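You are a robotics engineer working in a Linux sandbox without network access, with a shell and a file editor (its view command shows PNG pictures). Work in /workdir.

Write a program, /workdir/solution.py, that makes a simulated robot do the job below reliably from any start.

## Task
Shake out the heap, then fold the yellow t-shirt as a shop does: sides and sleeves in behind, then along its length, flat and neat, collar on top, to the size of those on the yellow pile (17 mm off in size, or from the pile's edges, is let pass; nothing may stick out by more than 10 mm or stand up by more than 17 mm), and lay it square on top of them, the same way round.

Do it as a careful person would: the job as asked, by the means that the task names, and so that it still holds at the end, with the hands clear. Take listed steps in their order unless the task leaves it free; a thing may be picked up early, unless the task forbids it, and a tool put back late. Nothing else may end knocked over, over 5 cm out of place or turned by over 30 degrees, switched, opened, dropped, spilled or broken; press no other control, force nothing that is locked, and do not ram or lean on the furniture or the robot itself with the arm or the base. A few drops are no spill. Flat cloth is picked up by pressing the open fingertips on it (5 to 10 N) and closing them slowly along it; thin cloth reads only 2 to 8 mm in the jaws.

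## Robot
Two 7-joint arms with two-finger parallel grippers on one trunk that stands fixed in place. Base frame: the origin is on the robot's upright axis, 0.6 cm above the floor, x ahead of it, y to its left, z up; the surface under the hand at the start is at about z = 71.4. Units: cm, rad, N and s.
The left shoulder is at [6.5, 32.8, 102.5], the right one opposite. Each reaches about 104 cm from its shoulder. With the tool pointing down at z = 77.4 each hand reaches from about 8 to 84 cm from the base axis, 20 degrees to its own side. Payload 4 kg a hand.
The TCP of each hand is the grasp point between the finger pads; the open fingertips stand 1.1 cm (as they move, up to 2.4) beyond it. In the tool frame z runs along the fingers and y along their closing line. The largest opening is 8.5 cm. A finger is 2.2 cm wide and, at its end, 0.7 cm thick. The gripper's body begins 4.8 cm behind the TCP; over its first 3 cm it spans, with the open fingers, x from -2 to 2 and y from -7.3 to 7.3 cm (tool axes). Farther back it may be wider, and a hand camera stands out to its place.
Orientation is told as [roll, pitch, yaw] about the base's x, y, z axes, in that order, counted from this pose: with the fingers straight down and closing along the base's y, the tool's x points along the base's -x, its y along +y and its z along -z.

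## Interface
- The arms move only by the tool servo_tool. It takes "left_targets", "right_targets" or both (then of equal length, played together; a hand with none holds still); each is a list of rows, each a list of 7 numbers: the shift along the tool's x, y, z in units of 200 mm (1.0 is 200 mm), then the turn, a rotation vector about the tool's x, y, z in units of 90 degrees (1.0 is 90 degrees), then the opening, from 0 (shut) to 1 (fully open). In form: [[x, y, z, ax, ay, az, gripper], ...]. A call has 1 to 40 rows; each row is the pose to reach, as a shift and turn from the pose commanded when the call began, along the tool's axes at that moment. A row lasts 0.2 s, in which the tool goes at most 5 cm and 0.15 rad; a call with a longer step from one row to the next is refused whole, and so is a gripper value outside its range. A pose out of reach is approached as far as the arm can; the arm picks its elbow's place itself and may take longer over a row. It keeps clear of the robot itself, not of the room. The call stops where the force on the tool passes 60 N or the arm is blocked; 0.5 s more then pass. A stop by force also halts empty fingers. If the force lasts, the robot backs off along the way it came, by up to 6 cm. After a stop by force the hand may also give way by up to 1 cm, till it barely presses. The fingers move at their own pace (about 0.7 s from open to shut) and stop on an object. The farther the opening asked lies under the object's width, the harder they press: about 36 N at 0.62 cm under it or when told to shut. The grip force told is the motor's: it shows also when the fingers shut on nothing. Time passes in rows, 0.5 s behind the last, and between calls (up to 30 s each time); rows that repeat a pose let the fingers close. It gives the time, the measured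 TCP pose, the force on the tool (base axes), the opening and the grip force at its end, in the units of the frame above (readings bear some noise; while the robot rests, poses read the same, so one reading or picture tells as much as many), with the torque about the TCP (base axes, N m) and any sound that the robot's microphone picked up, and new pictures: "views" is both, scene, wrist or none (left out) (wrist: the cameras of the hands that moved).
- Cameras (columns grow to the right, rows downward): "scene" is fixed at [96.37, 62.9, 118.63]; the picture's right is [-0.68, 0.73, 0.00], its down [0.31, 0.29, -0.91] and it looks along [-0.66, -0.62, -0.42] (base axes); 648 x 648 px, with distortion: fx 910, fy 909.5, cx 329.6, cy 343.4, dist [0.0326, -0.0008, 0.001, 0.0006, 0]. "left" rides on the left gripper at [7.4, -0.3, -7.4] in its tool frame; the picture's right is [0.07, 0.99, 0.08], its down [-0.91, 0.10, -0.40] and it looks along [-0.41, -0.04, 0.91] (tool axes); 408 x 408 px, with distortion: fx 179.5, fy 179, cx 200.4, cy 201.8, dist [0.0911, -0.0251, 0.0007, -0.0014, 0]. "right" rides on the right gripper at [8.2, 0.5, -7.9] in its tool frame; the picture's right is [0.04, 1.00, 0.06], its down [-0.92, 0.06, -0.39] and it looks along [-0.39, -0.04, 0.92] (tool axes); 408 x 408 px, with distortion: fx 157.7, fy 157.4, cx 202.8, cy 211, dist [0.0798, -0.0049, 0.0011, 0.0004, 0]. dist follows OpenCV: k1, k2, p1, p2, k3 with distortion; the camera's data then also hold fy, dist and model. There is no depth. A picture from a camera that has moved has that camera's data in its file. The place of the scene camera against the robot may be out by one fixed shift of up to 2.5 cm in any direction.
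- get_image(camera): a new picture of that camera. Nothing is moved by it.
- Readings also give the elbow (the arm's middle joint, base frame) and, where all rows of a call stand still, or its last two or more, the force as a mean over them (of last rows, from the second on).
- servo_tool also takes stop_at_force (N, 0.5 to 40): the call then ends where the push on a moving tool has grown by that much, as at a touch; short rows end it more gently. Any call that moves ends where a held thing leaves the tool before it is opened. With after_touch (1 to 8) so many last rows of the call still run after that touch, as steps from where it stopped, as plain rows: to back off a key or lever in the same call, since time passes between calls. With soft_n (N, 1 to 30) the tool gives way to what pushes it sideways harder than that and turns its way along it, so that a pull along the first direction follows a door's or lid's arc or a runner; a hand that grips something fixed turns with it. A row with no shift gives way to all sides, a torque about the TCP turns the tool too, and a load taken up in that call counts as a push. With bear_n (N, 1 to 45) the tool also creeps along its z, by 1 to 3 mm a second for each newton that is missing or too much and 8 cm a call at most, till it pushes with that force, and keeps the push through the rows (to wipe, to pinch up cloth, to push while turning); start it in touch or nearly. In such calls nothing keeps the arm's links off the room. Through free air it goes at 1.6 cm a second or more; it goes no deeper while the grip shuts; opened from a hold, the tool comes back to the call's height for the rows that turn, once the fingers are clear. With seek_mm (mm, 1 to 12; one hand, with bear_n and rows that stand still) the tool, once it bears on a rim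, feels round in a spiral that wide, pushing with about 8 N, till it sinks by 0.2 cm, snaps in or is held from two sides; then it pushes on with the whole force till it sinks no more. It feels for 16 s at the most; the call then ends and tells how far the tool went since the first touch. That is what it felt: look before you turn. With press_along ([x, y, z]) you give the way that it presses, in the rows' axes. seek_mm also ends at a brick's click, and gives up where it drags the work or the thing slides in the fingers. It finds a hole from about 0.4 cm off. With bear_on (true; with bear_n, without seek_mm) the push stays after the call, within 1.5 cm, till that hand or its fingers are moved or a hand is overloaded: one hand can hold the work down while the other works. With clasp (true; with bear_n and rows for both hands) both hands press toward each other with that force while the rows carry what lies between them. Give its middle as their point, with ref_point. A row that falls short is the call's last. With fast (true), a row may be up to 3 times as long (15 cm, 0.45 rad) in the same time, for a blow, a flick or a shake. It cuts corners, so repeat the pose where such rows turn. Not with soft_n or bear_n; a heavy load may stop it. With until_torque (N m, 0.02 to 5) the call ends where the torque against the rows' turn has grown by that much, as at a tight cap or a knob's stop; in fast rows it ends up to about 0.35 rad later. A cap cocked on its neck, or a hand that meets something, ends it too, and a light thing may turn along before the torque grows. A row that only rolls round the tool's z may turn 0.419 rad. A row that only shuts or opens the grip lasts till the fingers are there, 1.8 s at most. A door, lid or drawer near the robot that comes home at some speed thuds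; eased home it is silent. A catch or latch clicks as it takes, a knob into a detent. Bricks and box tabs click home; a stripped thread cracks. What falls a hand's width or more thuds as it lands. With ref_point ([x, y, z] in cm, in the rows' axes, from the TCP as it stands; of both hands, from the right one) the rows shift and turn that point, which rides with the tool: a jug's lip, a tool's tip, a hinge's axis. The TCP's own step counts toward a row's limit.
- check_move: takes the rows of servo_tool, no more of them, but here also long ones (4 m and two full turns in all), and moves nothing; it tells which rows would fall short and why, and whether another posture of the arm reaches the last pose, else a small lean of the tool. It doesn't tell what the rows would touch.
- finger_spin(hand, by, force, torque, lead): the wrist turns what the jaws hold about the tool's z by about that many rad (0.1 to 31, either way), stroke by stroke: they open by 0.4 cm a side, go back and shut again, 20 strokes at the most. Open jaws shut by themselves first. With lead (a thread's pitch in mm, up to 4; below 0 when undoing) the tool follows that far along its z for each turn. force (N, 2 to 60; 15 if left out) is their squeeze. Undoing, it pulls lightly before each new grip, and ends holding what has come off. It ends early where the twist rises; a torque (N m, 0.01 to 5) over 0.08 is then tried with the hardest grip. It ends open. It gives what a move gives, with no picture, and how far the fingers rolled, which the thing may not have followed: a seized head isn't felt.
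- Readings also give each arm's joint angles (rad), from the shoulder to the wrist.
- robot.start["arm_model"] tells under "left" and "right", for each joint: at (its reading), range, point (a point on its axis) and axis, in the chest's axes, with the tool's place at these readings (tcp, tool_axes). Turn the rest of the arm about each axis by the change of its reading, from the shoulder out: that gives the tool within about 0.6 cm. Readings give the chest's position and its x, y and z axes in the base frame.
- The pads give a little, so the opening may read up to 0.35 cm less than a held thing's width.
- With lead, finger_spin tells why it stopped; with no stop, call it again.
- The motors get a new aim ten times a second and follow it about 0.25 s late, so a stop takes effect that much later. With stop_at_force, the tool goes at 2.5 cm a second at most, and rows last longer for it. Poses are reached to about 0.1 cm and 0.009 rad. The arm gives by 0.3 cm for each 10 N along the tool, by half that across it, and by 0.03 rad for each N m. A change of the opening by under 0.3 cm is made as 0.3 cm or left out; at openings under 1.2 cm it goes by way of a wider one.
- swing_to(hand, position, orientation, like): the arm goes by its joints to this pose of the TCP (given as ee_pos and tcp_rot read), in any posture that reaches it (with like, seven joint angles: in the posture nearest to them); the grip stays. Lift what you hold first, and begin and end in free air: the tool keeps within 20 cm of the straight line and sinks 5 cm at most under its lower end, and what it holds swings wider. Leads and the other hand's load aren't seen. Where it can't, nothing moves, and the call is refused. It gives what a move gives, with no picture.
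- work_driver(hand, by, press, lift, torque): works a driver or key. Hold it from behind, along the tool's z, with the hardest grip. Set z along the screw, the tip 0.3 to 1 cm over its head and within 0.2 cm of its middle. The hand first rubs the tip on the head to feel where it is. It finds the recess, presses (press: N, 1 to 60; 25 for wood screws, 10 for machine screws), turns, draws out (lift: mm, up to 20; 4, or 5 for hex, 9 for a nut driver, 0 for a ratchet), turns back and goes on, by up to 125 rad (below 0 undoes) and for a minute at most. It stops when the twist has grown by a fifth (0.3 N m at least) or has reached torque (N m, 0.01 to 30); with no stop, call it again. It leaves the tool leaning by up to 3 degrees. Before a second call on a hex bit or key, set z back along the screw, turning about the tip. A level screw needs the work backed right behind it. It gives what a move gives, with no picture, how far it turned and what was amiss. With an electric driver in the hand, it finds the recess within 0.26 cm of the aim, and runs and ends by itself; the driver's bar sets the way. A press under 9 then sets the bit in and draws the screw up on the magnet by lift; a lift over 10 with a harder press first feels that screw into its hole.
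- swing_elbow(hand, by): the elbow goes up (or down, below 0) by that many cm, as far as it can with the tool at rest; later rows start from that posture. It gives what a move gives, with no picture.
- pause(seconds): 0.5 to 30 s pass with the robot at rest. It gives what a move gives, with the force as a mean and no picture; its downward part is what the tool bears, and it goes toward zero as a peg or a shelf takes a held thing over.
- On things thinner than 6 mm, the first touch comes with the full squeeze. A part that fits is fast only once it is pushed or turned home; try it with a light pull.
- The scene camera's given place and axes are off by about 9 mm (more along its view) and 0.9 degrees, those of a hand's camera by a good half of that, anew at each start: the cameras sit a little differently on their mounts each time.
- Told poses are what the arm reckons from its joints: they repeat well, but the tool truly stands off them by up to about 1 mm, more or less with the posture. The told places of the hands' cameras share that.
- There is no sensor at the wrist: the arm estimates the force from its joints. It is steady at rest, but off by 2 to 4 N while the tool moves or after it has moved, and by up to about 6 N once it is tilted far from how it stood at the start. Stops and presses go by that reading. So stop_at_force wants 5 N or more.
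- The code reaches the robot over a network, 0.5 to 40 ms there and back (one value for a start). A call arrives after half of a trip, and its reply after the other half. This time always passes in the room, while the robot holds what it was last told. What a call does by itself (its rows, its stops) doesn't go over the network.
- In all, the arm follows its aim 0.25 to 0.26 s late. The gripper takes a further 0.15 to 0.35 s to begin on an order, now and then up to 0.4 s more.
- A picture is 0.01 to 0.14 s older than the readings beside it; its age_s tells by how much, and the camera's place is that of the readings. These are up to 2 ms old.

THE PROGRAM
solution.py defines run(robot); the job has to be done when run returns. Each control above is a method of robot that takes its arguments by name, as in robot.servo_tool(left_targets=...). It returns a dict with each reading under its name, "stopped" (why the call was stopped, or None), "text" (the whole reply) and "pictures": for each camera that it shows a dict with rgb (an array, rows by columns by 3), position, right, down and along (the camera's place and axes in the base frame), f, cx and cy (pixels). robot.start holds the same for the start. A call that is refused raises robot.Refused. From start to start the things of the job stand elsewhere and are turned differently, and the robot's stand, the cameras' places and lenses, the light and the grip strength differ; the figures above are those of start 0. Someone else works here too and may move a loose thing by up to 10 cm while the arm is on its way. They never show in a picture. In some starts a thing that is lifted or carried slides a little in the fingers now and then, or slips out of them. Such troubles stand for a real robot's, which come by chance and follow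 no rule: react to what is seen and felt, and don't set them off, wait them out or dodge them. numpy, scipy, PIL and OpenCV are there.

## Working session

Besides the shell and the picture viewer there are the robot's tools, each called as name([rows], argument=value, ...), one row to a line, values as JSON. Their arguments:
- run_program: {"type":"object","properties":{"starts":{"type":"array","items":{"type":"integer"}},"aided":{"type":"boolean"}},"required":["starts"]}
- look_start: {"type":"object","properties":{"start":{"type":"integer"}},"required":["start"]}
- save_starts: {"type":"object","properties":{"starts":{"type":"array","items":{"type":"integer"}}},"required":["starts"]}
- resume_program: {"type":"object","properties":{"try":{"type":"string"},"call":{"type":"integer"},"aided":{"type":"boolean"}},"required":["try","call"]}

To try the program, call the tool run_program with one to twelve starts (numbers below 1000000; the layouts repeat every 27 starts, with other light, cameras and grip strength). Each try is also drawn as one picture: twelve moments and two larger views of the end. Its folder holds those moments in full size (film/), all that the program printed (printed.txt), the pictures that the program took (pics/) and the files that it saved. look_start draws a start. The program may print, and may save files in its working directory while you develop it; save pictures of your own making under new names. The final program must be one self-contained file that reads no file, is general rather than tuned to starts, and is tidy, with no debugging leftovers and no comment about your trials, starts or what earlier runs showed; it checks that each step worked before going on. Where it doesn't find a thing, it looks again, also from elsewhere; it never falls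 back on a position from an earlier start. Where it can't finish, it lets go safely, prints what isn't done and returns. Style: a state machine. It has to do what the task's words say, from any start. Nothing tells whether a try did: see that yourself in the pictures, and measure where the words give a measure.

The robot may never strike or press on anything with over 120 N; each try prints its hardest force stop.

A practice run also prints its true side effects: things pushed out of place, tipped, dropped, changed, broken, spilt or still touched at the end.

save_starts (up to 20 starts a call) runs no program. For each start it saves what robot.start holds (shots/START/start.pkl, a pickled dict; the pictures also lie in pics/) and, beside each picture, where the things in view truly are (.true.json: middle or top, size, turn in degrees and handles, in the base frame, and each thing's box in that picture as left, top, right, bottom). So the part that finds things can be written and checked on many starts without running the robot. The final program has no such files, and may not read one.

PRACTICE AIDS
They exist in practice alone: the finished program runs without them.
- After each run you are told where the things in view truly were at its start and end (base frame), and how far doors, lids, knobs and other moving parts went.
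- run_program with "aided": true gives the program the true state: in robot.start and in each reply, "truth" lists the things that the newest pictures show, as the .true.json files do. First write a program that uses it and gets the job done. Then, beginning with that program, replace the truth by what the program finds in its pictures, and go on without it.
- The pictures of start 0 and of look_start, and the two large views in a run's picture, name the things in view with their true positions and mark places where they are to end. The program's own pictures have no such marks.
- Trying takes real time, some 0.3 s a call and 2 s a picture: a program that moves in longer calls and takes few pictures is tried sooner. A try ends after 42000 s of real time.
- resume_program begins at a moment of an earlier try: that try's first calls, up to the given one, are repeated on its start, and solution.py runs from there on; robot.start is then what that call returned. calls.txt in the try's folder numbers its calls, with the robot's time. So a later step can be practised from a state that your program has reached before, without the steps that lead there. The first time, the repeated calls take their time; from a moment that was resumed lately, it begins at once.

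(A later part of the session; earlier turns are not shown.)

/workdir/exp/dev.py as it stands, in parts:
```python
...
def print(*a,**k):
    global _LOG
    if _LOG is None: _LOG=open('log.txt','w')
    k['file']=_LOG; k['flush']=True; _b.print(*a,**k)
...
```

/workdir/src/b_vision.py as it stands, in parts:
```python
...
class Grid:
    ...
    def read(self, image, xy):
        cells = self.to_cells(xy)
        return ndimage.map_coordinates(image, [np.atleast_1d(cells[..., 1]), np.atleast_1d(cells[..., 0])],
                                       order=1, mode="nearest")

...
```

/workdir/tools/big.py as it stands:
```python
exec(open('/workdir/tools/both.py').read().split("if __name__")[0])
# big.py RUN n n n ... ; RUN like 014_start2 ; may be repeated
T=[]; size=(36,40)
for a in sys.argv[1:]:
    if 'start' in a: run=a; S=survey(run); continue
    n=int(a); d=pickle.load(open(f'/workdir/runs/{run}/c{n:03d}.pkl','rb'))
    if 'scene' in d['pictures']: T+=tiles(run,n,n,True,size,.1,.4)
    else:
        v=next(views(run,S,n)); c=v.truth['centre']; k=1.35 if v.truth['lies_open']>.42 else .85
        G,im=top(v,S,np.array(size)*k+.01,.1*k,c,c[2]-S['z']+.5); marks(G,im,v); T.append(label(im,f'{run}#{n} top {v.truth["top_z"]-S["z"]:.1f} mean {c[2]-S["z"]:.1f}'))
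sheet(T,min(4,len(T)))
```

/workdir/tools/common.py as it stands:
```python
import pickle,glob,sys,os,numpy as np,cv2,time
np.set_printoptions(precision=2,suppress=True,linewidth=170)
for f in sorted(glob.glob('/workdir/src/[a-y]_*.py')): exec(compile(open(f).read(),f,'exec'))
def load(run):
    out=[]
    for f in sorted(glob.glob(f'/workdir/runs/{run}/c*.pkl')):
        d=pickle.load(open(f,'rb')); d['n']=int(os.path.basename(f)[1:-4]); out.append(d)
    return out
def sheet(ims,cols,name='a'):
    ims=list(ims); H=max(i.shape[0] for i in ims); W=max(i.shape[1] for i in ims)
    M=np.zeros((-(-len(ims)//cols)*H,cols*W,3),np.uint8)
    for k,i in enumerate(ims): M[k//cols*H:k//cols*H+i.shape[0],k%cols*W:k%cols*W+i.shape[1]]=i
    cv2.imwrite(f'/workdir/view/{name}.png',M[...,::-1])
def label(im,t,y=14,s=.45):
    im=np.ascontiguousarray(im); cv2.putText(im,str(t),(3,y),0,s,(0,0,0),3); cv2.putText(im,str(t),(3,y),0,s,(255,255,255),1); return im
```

View /workdir/view/a.png

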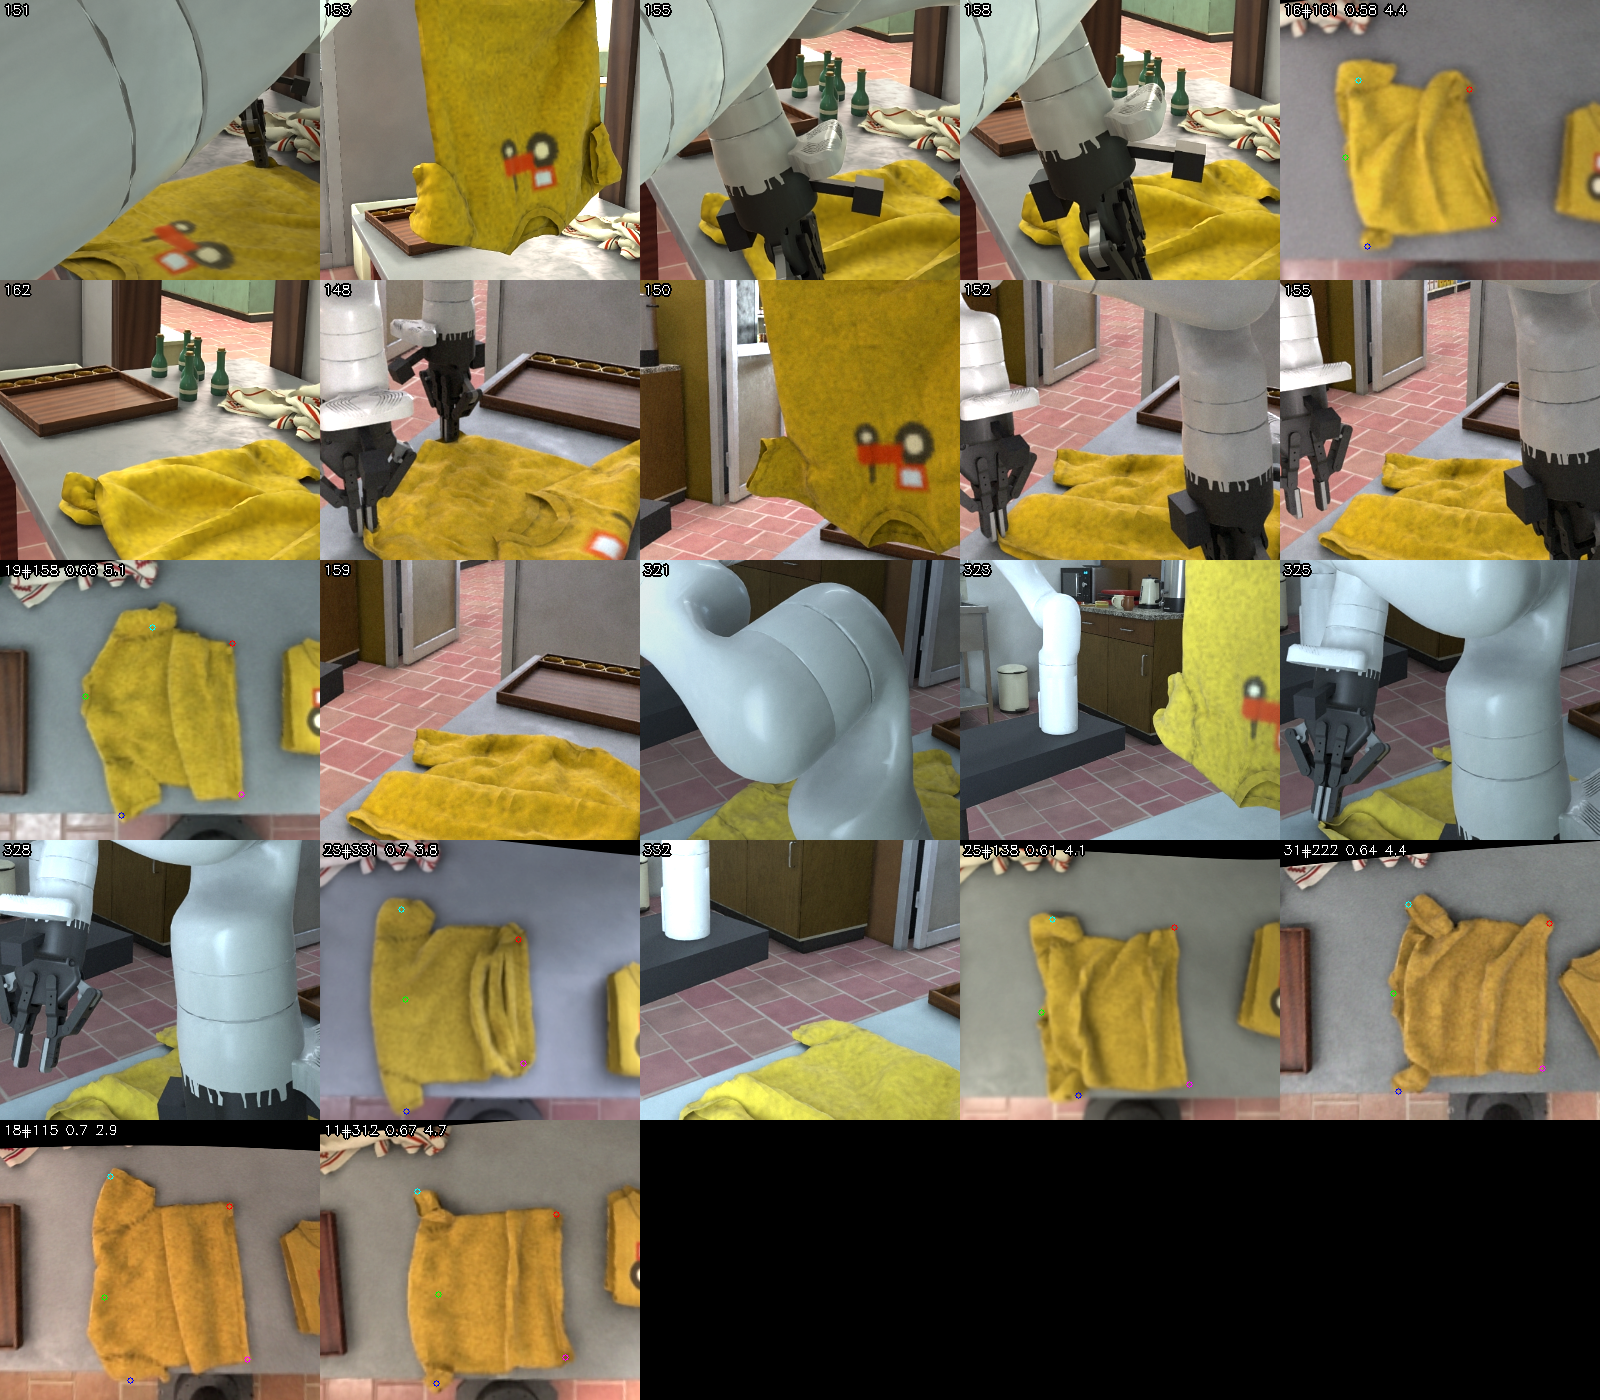

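```bash
cd /workdir && python3 tools/big.py 019_start15 455 019_start16 255 271 019_start22 315 019_start25 226 019_start31 273 307 019_start35 147 319 019_start36 169 202 019_start11 219; python3 tools/pinches.py 019 fold_first_side fold_second_side fold_length | cut -c1-170
```

```text
11 207 fold_first_side l lean 0.25 dF  5.6 z  0.15  0.30 o 0.43>0.41 | r lean 0.25 dF  6.5 z  0.00  0.21 o 0.35>0.32
11 223 fold_second_side l lean 0.26 dF  6.7 z  0.04  0.21 o 0.41>0.32 | r lean 0.71 dF  7.9 z  0.06  0.20 o 0.23>0.23
15 167 fold_first_side l lean 0.11 dF  7.3 z -0.01  0.13 o 0.41>0.41 | r lean 0.03 dF  5.4 z  0.06  0.24 o 0.44>0.24
15 183 fold_second_side l lean 0.26 dF  9.2 z -0.03  0.13 o 0.31>0.31 | r lean 0.71 dF  3.4 z  0.06  0.23 o 0.41>0.27
15 199 fold_length  l lean 0.07 dF  4.6 z -0.02  0.44 o 0.54>0.48 | r lean 0.90 dF  3.5 z  0.04  0.44 o 0.37>0.20
15 393 fold_first_side l lean 0.10 dF  7.1 z  0.01  0.13 o 0.41>0.37 | r lean 0.03 dF  7.4 z  0.04  0.22 o 0.37>0.37
15 409 fold_second_side l lean 0.26 dF  8.7 z -0.01  0.14 o 0.37>0.37 | r lean 0.70 dF  4.6 z  0.08  0.22 o 0.41>0.41
15 426 fold_length  l lean 0.08 dF  7.7 z -0.06  0.34 o 0.44>0.44 | r lean 0.91 dF  3.2 z  0.09  0.48 o 0.24>0.24
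16 227 fold_first_side l lean 0.25 dF  3.5 z  0.04  0.20 o 0.36>0.32 | r lean 0.30 dF  5.9 z -0.09  0.10 o 0.40>0.40
16 243 fold_second_side l lean 0.71 dF  6.9 z -0.01  0.19 o 0.40>0.36 | r lean 0.71 dF  5.9 z -0.03  0.14 o 0.24>0.24
16 259 fold_length  l lean 0.46 dF  7.4 z -0.03  0.37 o 0.44>0.40 | r lean 0.61 dF  6.2 z -0.13  0.30 o 0.28>0.24
22 248 fold_first_side l lean 0.35 dF  7.0 z -0.02  0.19 o 0.42>0.42 | r lean 0.04 dF  7.5 z  0.01  0.22 o 0.34>0.34
22 264 fold_second_side l lean 0.71 dF  5.2 z  0.07  0.17 o 0.15>1.98 | r lean 0.35 dF  7.1 z -0.07  0.14 o 0.46>-
22 270 fold_second_side l lean 0.71 dF  7.0 z  0.01  0.16 o 0.27>0.23
22 286 fold_length  l lean 0.17 dF  7.2 z -0.01  0.44 o 0.57>0.57 | r lean 0.66 dF  2.3 z -0.02  0.36 o 0.27>0.27
24 341 fold_first_side l lean 0.26 dF  8.6 z -0.03  0.15 o 0.29>0.29 | r lean 0.26 dF  6.0 z -0.02  0.17 o 0.40>0.40
24 357 fold_second_side l lean 0.31 dF  7.6 z  0.01  0.13 o 0.29>0.29 | r lean 0.71 dF  3.6 z  0.19  0.32 o 0.20>0.16
24 373 fold_length  l lean 0.52 dF  7.3 z -0.02  0.38 o 0.43>0.40 | r lean 0.61 dF  5.0 z -0.02  0.42 o 0.65>0.60
25 159 fold_first_side l lean 0.25 dF  7.3 z  0.20  0.37 o 0.40>0.40 | r lean 0.25 dF  4.7 z -0.03  0.15 o 0.40>0.40
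25 175 fold_second_side l lean 0.61 dF  2.6 z  0.05  0.23 o 0.29>0.29 | r lean 0.25 dF  3.8 z  0.15  0.31 o 0.40>0.36
25 191 fold_length  l lean 0.50 dF  5.2 z  0.05  0.53 o 0.16>1.96 | r lean 0.56 dF  6.4 z -0.02  0.45 o 0.32>-
25 197 fold_length  l lean 0.51 dF  4.7 z  0.04  0.50 o 0.23>0.23
31 245 fold_first_side l lean 0.21 dF  8.9 z -0.03  0.16 o 0.38>0.35 | r lean 0.04 dF  7.2 z  0.11  0.32 o 0.59>0.56
31 261 fold_second_side l lean 0.71 dF  8.6 z  0.02  0.14 o 0.21>0.21 | r lean 0.41 dF  6.6 z  0.14  0.27 o 0.45>0.35
31 278 fold_length  l lean 0.26 dF  5.6 z  0.06  0.47 o 0.63>0.59 | r lean 0.77 dF  4.0 z -0.03  0.39 o 0.35>0.21
35 119 fold_first_side l lean 0.31 dF  6.9 z  0.01  0.20 o 0.32>0.32 | r lean 0.04 dF  8.8 z  0.02  0.23 o 0.29>0.29
35 135 fold_second_side l lean 0.26 dF  8.5 z  0.02  0.14 o 0.24>0.20 | r lean 0.46 dF  3.2 z  0.09  0.31 o 0.24>0.24
35 258 fold_first_side l lean 0.26 dF  7.6 z  0.01  0.18 o 0.29>0.29 | r lean 0.04 dF  9.4 z  0.02  0.23 o 0.29>0.29
35 274 fold_second_side l lean 0.70 dF  4.7 z  0.01  0.14 o 0.20>0.20 | r lean 0.41 dF  5.4 z  0.07  0.23 o 0.29>0.29
35 290 fold_length  l lean 0.27 dF  4.8 z  0.02  0.45 o 0.36>0.36 | r lean 0.81 dF  5.8 z  0.04  0.43 o 0.32>0.32
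36 141 fold_first_side l lean 0.25 dF  9.0 z  0.09  0.28 o 0.27>0.24 | r lean 0.21 dF  9.0 z -0.03  0.15 o 0.41>0.37
36 157 fold_second_side l lean 0.26 dF  8.9 z  0.10  0.26 o 0.31>0.31 | r lean 0.35 dF 11.7 z  0.15  0.22 o 0.65>0.44
36 173 fold_length  l lean 0.31 dF  6.3 z  0.03  0.48 o 0.51>0.51 | r lean 0.47 dF  8.9 z -0.07  0.35 o 0.37>0.37
```

View /workdir/view/a.png

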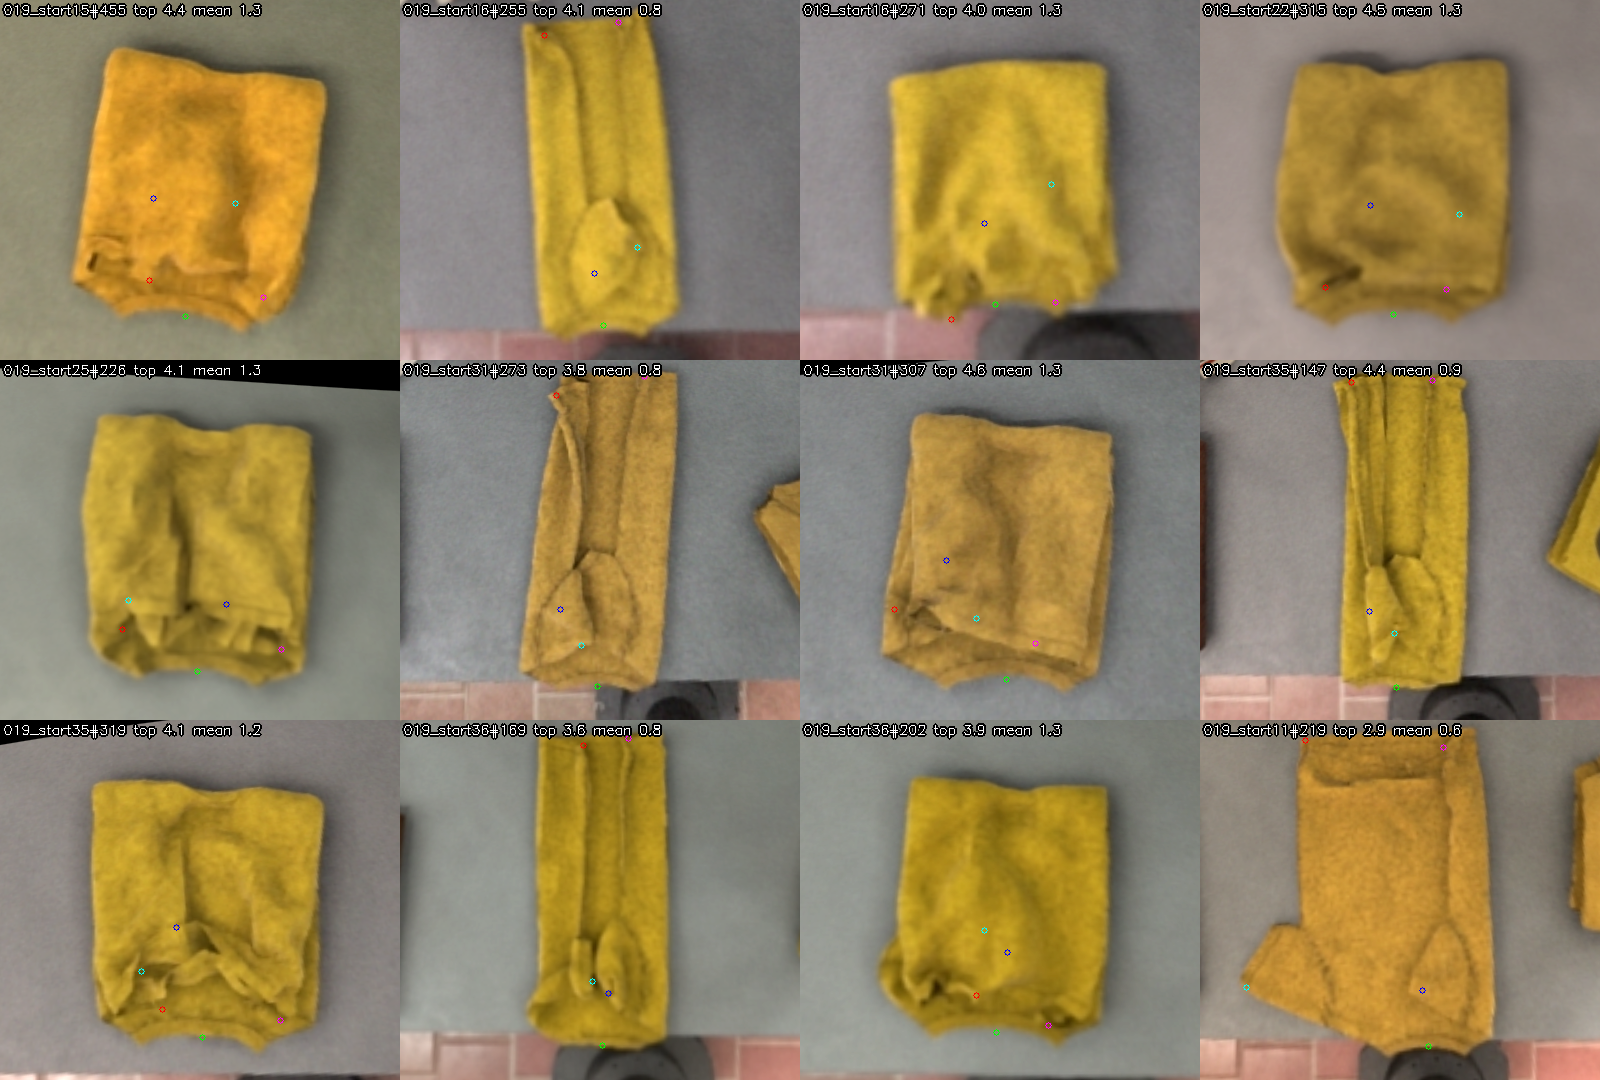

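```bash
cd /workdir && cat > tools/moved.py <<'E'
exec(open('/workdir/tools/common.py').read())
import re
for f in sorted(glob.glob(f'/workdir/runs/{sys.argv[1]}*/log.txt')):
    run=f.split('/')[-2]; st=[(int(m[2]),m[1]) for m in re.finditer(r'STATE (\w+) (\d+)',open(f).read())]; last={}
    for d in load(run):
        T=d['truth'] or []
        for t in T:
            if t['name'] in('yellow t-shirt','brandy flask'): continue
            k=(t['name'],round(t['centre'][2]/1.0) if 'folded' in t['name'] else 0); c=np.array(t['centre'])
            if k in last and np.linalg.norm(c-last[k][1])>.25: print(run,k,last[k][0],'->',d['n'],c-last[k][1],[s for i,(n,s) in enumerate(st) if n<d['n'] and (i+1==len(st) or st[i+1][0]>last[k][0])])
            last[k]=(d['n'],c)
E
python3 tools/moved.py 01[89]; grep -h "STATE draw_from_edge" -B1 runs/019_start{36,25,15}/log.txt | grep -v truth; grep -h "#181 " runs/019_start36/log.txt | cut -c1-60;  grep -h "#205 " runs/019_start25/log.txt | cut -c1-60
```

```text
018_start10 ('embroidered towel', 0) 133 -> 136 [0.3 0.2 0.2] ['lift_by_hem']
018_start13 ('folded yellow t-shirt', 75) 252 -> 277 [-0.5 -0.3  0. ] ['spread', 'sort_out', 'lift_by_tips']
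018_start13 ('folded yellow t-shirt', 73) 252 -> 277 [-0.3 -0.2  0. ] ['spread', 'sort_out', 'lift_by_tips']
018_start17 ('folded yellow t-shirt', 76) 84 -> 108 [-0.7 -0.7  0. ] ['spread', 'sort_out', 'lift_by_tips']
018_start21 ('folded yellow t-shirt', 73) 151 -> 156 [0.3 0.1 0. ] ['lift_by_hem']
018_start21 ('folded yellow t-shirt', 75) 151 -> 156 [0.9 0.3 0. ] ['lift_by_hem']
019_start11 ('folded yellow t-shirt', 76) 122 -> 143 [-2.4  0.5  0. ] ['lift_by_tips', 'spread', 'sort_out']
019_start11 ('folded yellow t-shirt', 73) 166 -> 171 [-0.1 -0.3  0. ] ['lift_by_tips']
019_start11 ('folded yellow t-shirt', 76) 166 -> 171 [-0.4 -0.7  0. ] ['lift_by_tips']
019_start15 ('folded yellow t-shirt', 73) 316 -> 337 [-1.2 -1.   0. ] ['spread', 'sort_out', 'lift_by_tips']
019_start15 ('folded yellow t-shirt', 76) 316 -> 358 [-1.  -1.3  0. ] ['spread', 'sort_out', 'lift_by_tips', 'spread', 'sort_out', 'lift_by_tips']
019_start18 ('embroidered towel', 0) 121 -> 139 [-0.2  0.1 -0.4] ['lift_by_hem', 'recover', 'sort_out', 'shake_out']
019_start18 ('folded yellow t-shirt', 76) 305 -> 326 [-0.8 -0.9  0. ] ['spread', 'sort_out', 'lift_by_tips']
019_start24 ('folded yellow t-shirt', 76) 148 -> 153 [-0.2 -0.2  0. ] ['lift_by_tips']
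019_start24 ('folded yellow t-shirt', 74) 170 -> 175 [-0.2 -0.2  0. ] ['lift_by_tips']
019_start24 ('folded yellow t-shirt', 76) 170 -> 175 [-0.5 -0.4  0. ] ['lift_by_tips']
019_start31 ('embroidered towel', 0) 270 -> 280 [ 0.1  0.1 -0.5] ['fold_second_side', 'fold_length']
019_start35 ('folded yellow t-shirt', 74) 202 -> 223 [-0.7  0.   0. ] ['spread', 'sort_out', 'lift_by_tips']
STATE draw_from_edge 182
--
STATE draw_from_edge 206
--
STATE draw_from_edge 208
--
STATE draw_from_edge 435
   #181 servo_tool l4 r4  t=315.8 real=2789 | l [42.07, 18.6
   #205 servo_tool l4 r4  t=357.8 real=2883 | l [47.88, 16.0
```

```bash
cd /workdir && wc -l src/*.py exp/*.py && cat mk.sh rs.sh && cat src/a_motion.py
```

```text
  280 src/a_motion.py
  302 src/b_vision.py
  119 src/c_shirt.py
  162 src/m_bench.py
  222 src/n_hands.py
  420 src/s_states.py
   46 exp/base.py
   56 exp/dev.py
   18 exp/e1.py
   48 exp/e2.py
   36 exp/e3.py
   74 exp/e4.py
   83 exp/e5.py
   16 exp/e6.py
    2 exp/e7.py
    5 exp/f1.py
    2 exp/f2.py
   28 exp/lib.py
    2 exp/r.py
 1921 total
#!/bin/bash
cd /workdir; cat src/[a-y]_*.py exp/dev.py exp/lib.py exp/$1.py > solution.py; python3 tools/lint.py solution.py; date
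#!/bin/bash
# rs.sh RUN CALL 'variants'
cat > /workdir/exp/r.py <<F
def main(robot):
    V.update(dict($3)); print(" ",V); b,state=resumed(robot,'$1',$2); b.work(state)
F
/workdir/mk.sh r
from collections import namedtuple
from itertools import combinations, permutations, product

import numpy as np
import cv2
from scipy import ndimage, optimize
from scipy.spatial.transform import Rotation

HANDS = ("left", "right")
FULL_OPENING = 8.5
TIP = 2.4                # shut fingertips beyond the TCP
CAMERA = np.array([8.0, 0.0, -7.8])      # roughly where a hand carries its camera
JOINT_MARGINS = np.array([0.1] * 6 + [0.35])
X, Y, Z, YAW, LEAN_X, LEAN_Y, GAP = range(7)


class Trouble(Exception):
    """A step could not be done."""


def unit(v):
    v = np.asarray(v, float)
    return v / max(np.linalg.norm(v), 1e-9)


def heading(angle):
    return np.array([np.cos(angle), np.sin(angle)])


def angle_of(v):
    return float(np.arctan2(v[1], v[0]))


def across(v):
    """The plane vector v turned a quarter turn to the left."""
    return np.array([-v[1], v[0]])


def wrap(angle):
    return (angle + np.pi) % (2 * np.pi) - np.pi


def rectangle(length, width):
    return np.array([[1, 1], [1, -1], [-1, -1], [-1, 1]]) * [length / 2, width / 2]


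def other(hand):
    return "right" if hand == "left" else "left"


def pose(xy, z, yaw, lean=(0.0, 0.0), gap=0.0):
    """Place of the shut fingertips, bearing of the camera's side, lean of the fingers, opening."""
    return np.array([xy[0], xy[1], z, yaw, lean[0], lean[1], gap], float)


def changed(p, dz=0.0, gap=None, shift=(0.0, 0.0)):
    q = p.copy()
    q[:3] += (shift[0], shift[1], dz)
    if gap is not None:
        q[GAP] = gap
    return q


def lean_matrix(lean):
    return cv2.Rodrigues(np.array([lean[1], -lean[0], 0.0]))[0]


def tool_frame(p):
    """TCP and tool axes (columns) of a pose."""
    c, s = heading(p[YAW])
    axes = lean_matrix(p[LEAN_X:GAP]) @ np.array([[c, s, 0], [s, -c, 0], [0, 0, -1]])
    return p[:3] - TIP * axes[:, 2], axes


def fingertips(p):
    """The outer corners of both fingertips, which draw back as they open."""
    drawn_back = 5.69 - np.sqrt(5.715 ** 2 - (p[GAP] / 2 - 0.55) ** 2)
    return p[:3] + np.c_[rectangle(2.2, p[GAP] + 1.4), [-drawn_back] * 4] @ tool_frame(p)[1].T


def set_down(p, z):
    """The pose moved up or down till its lowest fingertip is at the level z."""
    return changed(p, z - fingertips(p)[:, 2].min())


class Arm:
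    """What one arm reaches with its elbow up."""

    def __init__(self, model, chest):
        points = np.array(model["point"]) + chest
        self.shoulder = np.array([points[0, 0], points[0, 1], points[1, 2]])
        self.upper = np.linalg.norm(points[3] - points[1])
        self.fore = np.linalg.norm(points[5] - points[3])
        self.hand = np.linalg.norm(np.array(model["tcp"]) + chest - points[5])
        self.sense = np.sign(model["axis"][0][2])
        self.limits = np.array(model["range"])[:, 1]

    def bearing(self, xy):
        return angle_of(np.asarray(xy[:2]) - self.shoulder[:2])

    def wrist(self, p):
        """Where the wrist is, from the shoulder."""
        tcp, axes = tool_frame(p)
        return tcp - self.hand * axes[:, 2] - self.shoulder

    def joints(self, p):
        """Joint angles for a pose, or None where the wrist is too far or too near."""
        wrist, axes = self.wrist(p), tool_frame(p)[1]
        a, b, d = self.upper, self.fore, np.linalg.norm(wrist)
        if not 27.0 < d < a + b - 1.2:
            return None
        swing = angle_of(wrist)
        elbow = np.pi - np.arccos((a * a + b * b - d * d) / (2 * a * b))
        lift = np.arccos(wrist[2] / d) - np.arccos((a * a + d * d - b * b) / (2 * a * d))
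        (cs, ss), (cp, sp) = heading(swing), heading(lift + elbow)
        forearm = np.array([[cs * cp, -ss, cs * sp], [ss * cp, cs, ss * sp], [-sp, 0, cp]])
        m = forearm.T @ axes * [-1, -1, 1]
        roll, bend = np.arctan2(m[1, 2], m[0, 2]), np.arccos(np.clip(m[2, 2], -1, 1))
        spin = np.arctan2(m[2, 1], -m[2, 0])
        if abs(roll) > 2.0:
            roll, bend, spin = wrap(roll + np.pi), -bend, spin + np.pi
        spin = swing - p[YAW] + wrap(spin - swing + p[YAW])
        return np.array([self.sense * swing, lift, 0.0, elbow, -self.sense * roll, bend, -self.sense * spin])

    def reaches(self, p, joints=7):
        q = self.joints(p)
        return q is not None and bool(np.all((np.abs(q) < self.limits - JOINT_MARGINS)[:joints]))

    def leaning(self, p, most=1.3):
        """The pose with the least further lean along the arm that is in reach, or None."""
        out = heading(self.bearing(p)) * (1 if np.linalg.norm(self.wrist(p)) > 33 else -1)
        for extra in np.arange(0.0, most + 1e-6, 0.05):
            q = p.copy()
            q[LEAN_X:GAP] += extra * out
            if self.reaches(q, joints=6):
                return q
        return None

    def watching(self, target, distance, turn=0.0, aside=(0.0, 0.0)):
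        """A pose whose camera has the target at that distance, clear of the fingers; or None."""
        bearing = self.bearing(target)
        offset = CAMERA + [aside[0] * distance, aside[1] * distance, distance - TIP]
        for lean in np.arange(0.0, 1.3, 0.05):
            p = pose((0, 0), 0, bearing + turn, lean * heading(bearing), FULL_OPENING)
            p[:3] = target - tool_frame(p)[1] @ offset
            if self.reaches(p):
                return p
        return None

    def balls(self, p):
        """Middles and radii of balls that cover the hand and the arm."""
        tcp, axes = tool_frame(p)
        finger, knuckle = 0.6 + p[GAP] / 2, 3.6 + p[GAP] / 4
        local = np.array([[0, finger, 0, 1.8], [0, -finger, 0, 1.8], [0, knuckle, -6, 2.4], [0, -knuckle, -6, 2.4],
                          [*CAMERA, 3.0], [6, 0, -16, 4.5], [-4, 0, -10, 3.5]]
                         + [[0, 0, z, 5.0] for z in (-11, -16, -21, -26, -31)])
        wrist = tcp - self.hand * axes[:, 2]
        span = np.linalg.norm(wrist - self.shoulder)
        along = (wrist - self.shoulder) / span
        foot = (self.upper ** 2 - self.fore ** 2 + span ** 2) / (2 * span)
        rise = np.sqrt(max(self.upper ** 2 - foot ** 2, 0))
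        elbow = self.shoulder + foot * along + rise * unit(np.array([0, 0, 1]) - along[2] * along)
        shares = np.linspace(0.2, 1, 5)
        limbs = [end + np.outer(shares, elbow - end) for end in (wrist, self.shoulder)]
        column = self.shoulder - np.outer([0, 7, 14, 21], [0, 0, 1])
        return (np.vstack([tcp + local[:, :3] @ axes.T, *limbs, column]),
                np.r_[local[:, 3], np.tile(5 + 0.17 * rise * shares, 2), [5.5] * 4])


def room_between(first, second):
    """The least distance between two sets of balls."""
    (a, ra), (b, rb) = first, second
    return float((np.linalg.norm(a[:, None] - b, axis=2) - ra[:, None] - rb).min())


class Motion:
    """Plays paths of poses on the two hands."""

    def __init__(self, robot):
        self.robot = robot
        self.reading = robot.start
        chest = np.array(robot.start["chest position"])
        self.arm = {h: Arm(robot.start["arm_model"][h], chest) for h in HANDS}
        self.at = {}
        for h in HANDS:
            self.at[h] = self.measured(h)

    def measured(self, hand):
        axes = self.axes(hand)
        tip = np.array(self.reading[hand + "_ee_pos"]) + TIP * axes[:, 2]
        lean = unit(axes[:2, 2]) * np.arccos(np.clip(-axes[2, 2], -1, 1))
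        bearing = self.arm[hand].bearing(tip)
        yaw = bearing + wrap(angle_of(lean_matrix(lean).T @ axes[:, 0]) - bearing)
        return pose(tip, tip[2], yaw, lean, min(self.opening(hand), FULL_OPENING))

    def axes(self, hand):
        return Rotation.from_euler("xyz", self.reading[hand + "_tcp_rot"]).as_matrix() * [-1, 1, -1]

    def opening(self, hand):
        return float(self.reading[hand + "_opening"])

    def force(self, hand):
        return np.array(self.reading[hand + "_contact_force"])

    def note(self, reply):
        """Keeps a reply; tells whether the hands stand where they were sent."""
        self.reading = reply
        arrived = True
        for h in HANDS:
            real = self.measured(h)
            off = np.linalg.norm(real[:3] - self.at[h][:3]) > 0.9
            off = off or np.abs(tool_frame(real)[1] - tool_frame(self.at[h])[1]).max() > 0.05
            if off:
                self.at[h] = changed(real, gap=self.at[h][GAP])
                arrived = False
        return arrived and not reply["stopped"]

    def clearance(self, poses):
        """The least distance between the two arms at these poses."""
        return room_between(*(self.arm[h].balls(poses.get(h, self.at[h])) for h in HANDS))

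    def rows(self, hand, poses):
        origin, frame = tool_frame(self.at[hand])
        rows = []
        for p in poses:
            tcp, axes = tool_frame(p)
            turn = Rotation.from_matrix(frame.T @ axes).as_rotvec() / (np.pi / 2)
            row = [*(frame.T @ (tcp - origin) / 20.0), *turn, np.clip(p[GAP] / FULL_OPENING, 0, 1)]
            rows.append([float(v) for v in row])
        return rows

    def play(self, paths, **options):
        """One row for each pose of the paths; tells whether all were done."""
        count = len(next(iter(paths.values())))
        for first in range(0, count, 40):
            part = {h: path[first:first + 40] for h, path in paths.items()}
            reply = self.robot.servo_tool(**{h + "_targets": self.rows(h, part[h]) for h in part}, **options)
            for h in part:
                self.at[h] = part[h][-1].copy()
            done = self.note(reply)
            if reply["stopped"] or "bear_n" in options or "out of reach" in reply["text"]:
                for h in part:
                    self.at[h] = changed(self.measured(h), gap=part[h][-1][GAP])
            if not done:
                return False
        return True

    def between(self, stations, step=4.6, turn=0.14):
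        """Paths through the stations (each a dict of poses by hand) in rows of at most that step and turn."""
        hands = [h for h in HANDS if any(h in s for s in stations)]
        last = {h: self.at[h] for h in hands}
        paths = {h: [] for h in hands}
        for station in stations:
            goal = {h: station.get(h, last[h]) for h in hands}
            count = 1
            for h in hands:
                d = goal[h] - last[h]
                spin = abs(d[YAW]) + np.linalg.norm(d[LEAN_X:GAP])
                way = np.linalg.norm(d[:3]) + TIP * np.linalg.norm(d[LEAN_X:GAP])
                count = max(count, int(np.ceil(max(way / station.get("step", step), spin / turn) - 1e-6)))
            for h in hands:
                paths[h] += [last[h] + (goal[h] - last[h]) * k / count for k in range(1, count + 1)]
            last = goal
        return paths

    def go(self, *stations, step=4.6, **options):
        if step > 5.0:
            return self.play(self.between(stations, step, 0.03 * step), fast=True, **options)
        return self.play(self.between(stations, step), **options)

    def swing(self, hand, p):
        """Goes to a pose by the joints, into the posture with the elbow up."""
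        tcp, axes = tool_frame(p)
        angles = Rotation.from_matrix(axes * [-1, 1, -1]).as_euler("xyz")
        self.reading = self.robot.swing_to(hand=hand, position=tcp.tolist(), orientation=angles.tolist(),
                                           like=self.arm[hand].joints(p).tolist())
        self.at[hand] = changed(self.measured(hand), gap=self.at[hand][GAP])

    def rest(self, seconds=0.5):
        self.note(self.robot.pause(seconds=seconds))
```

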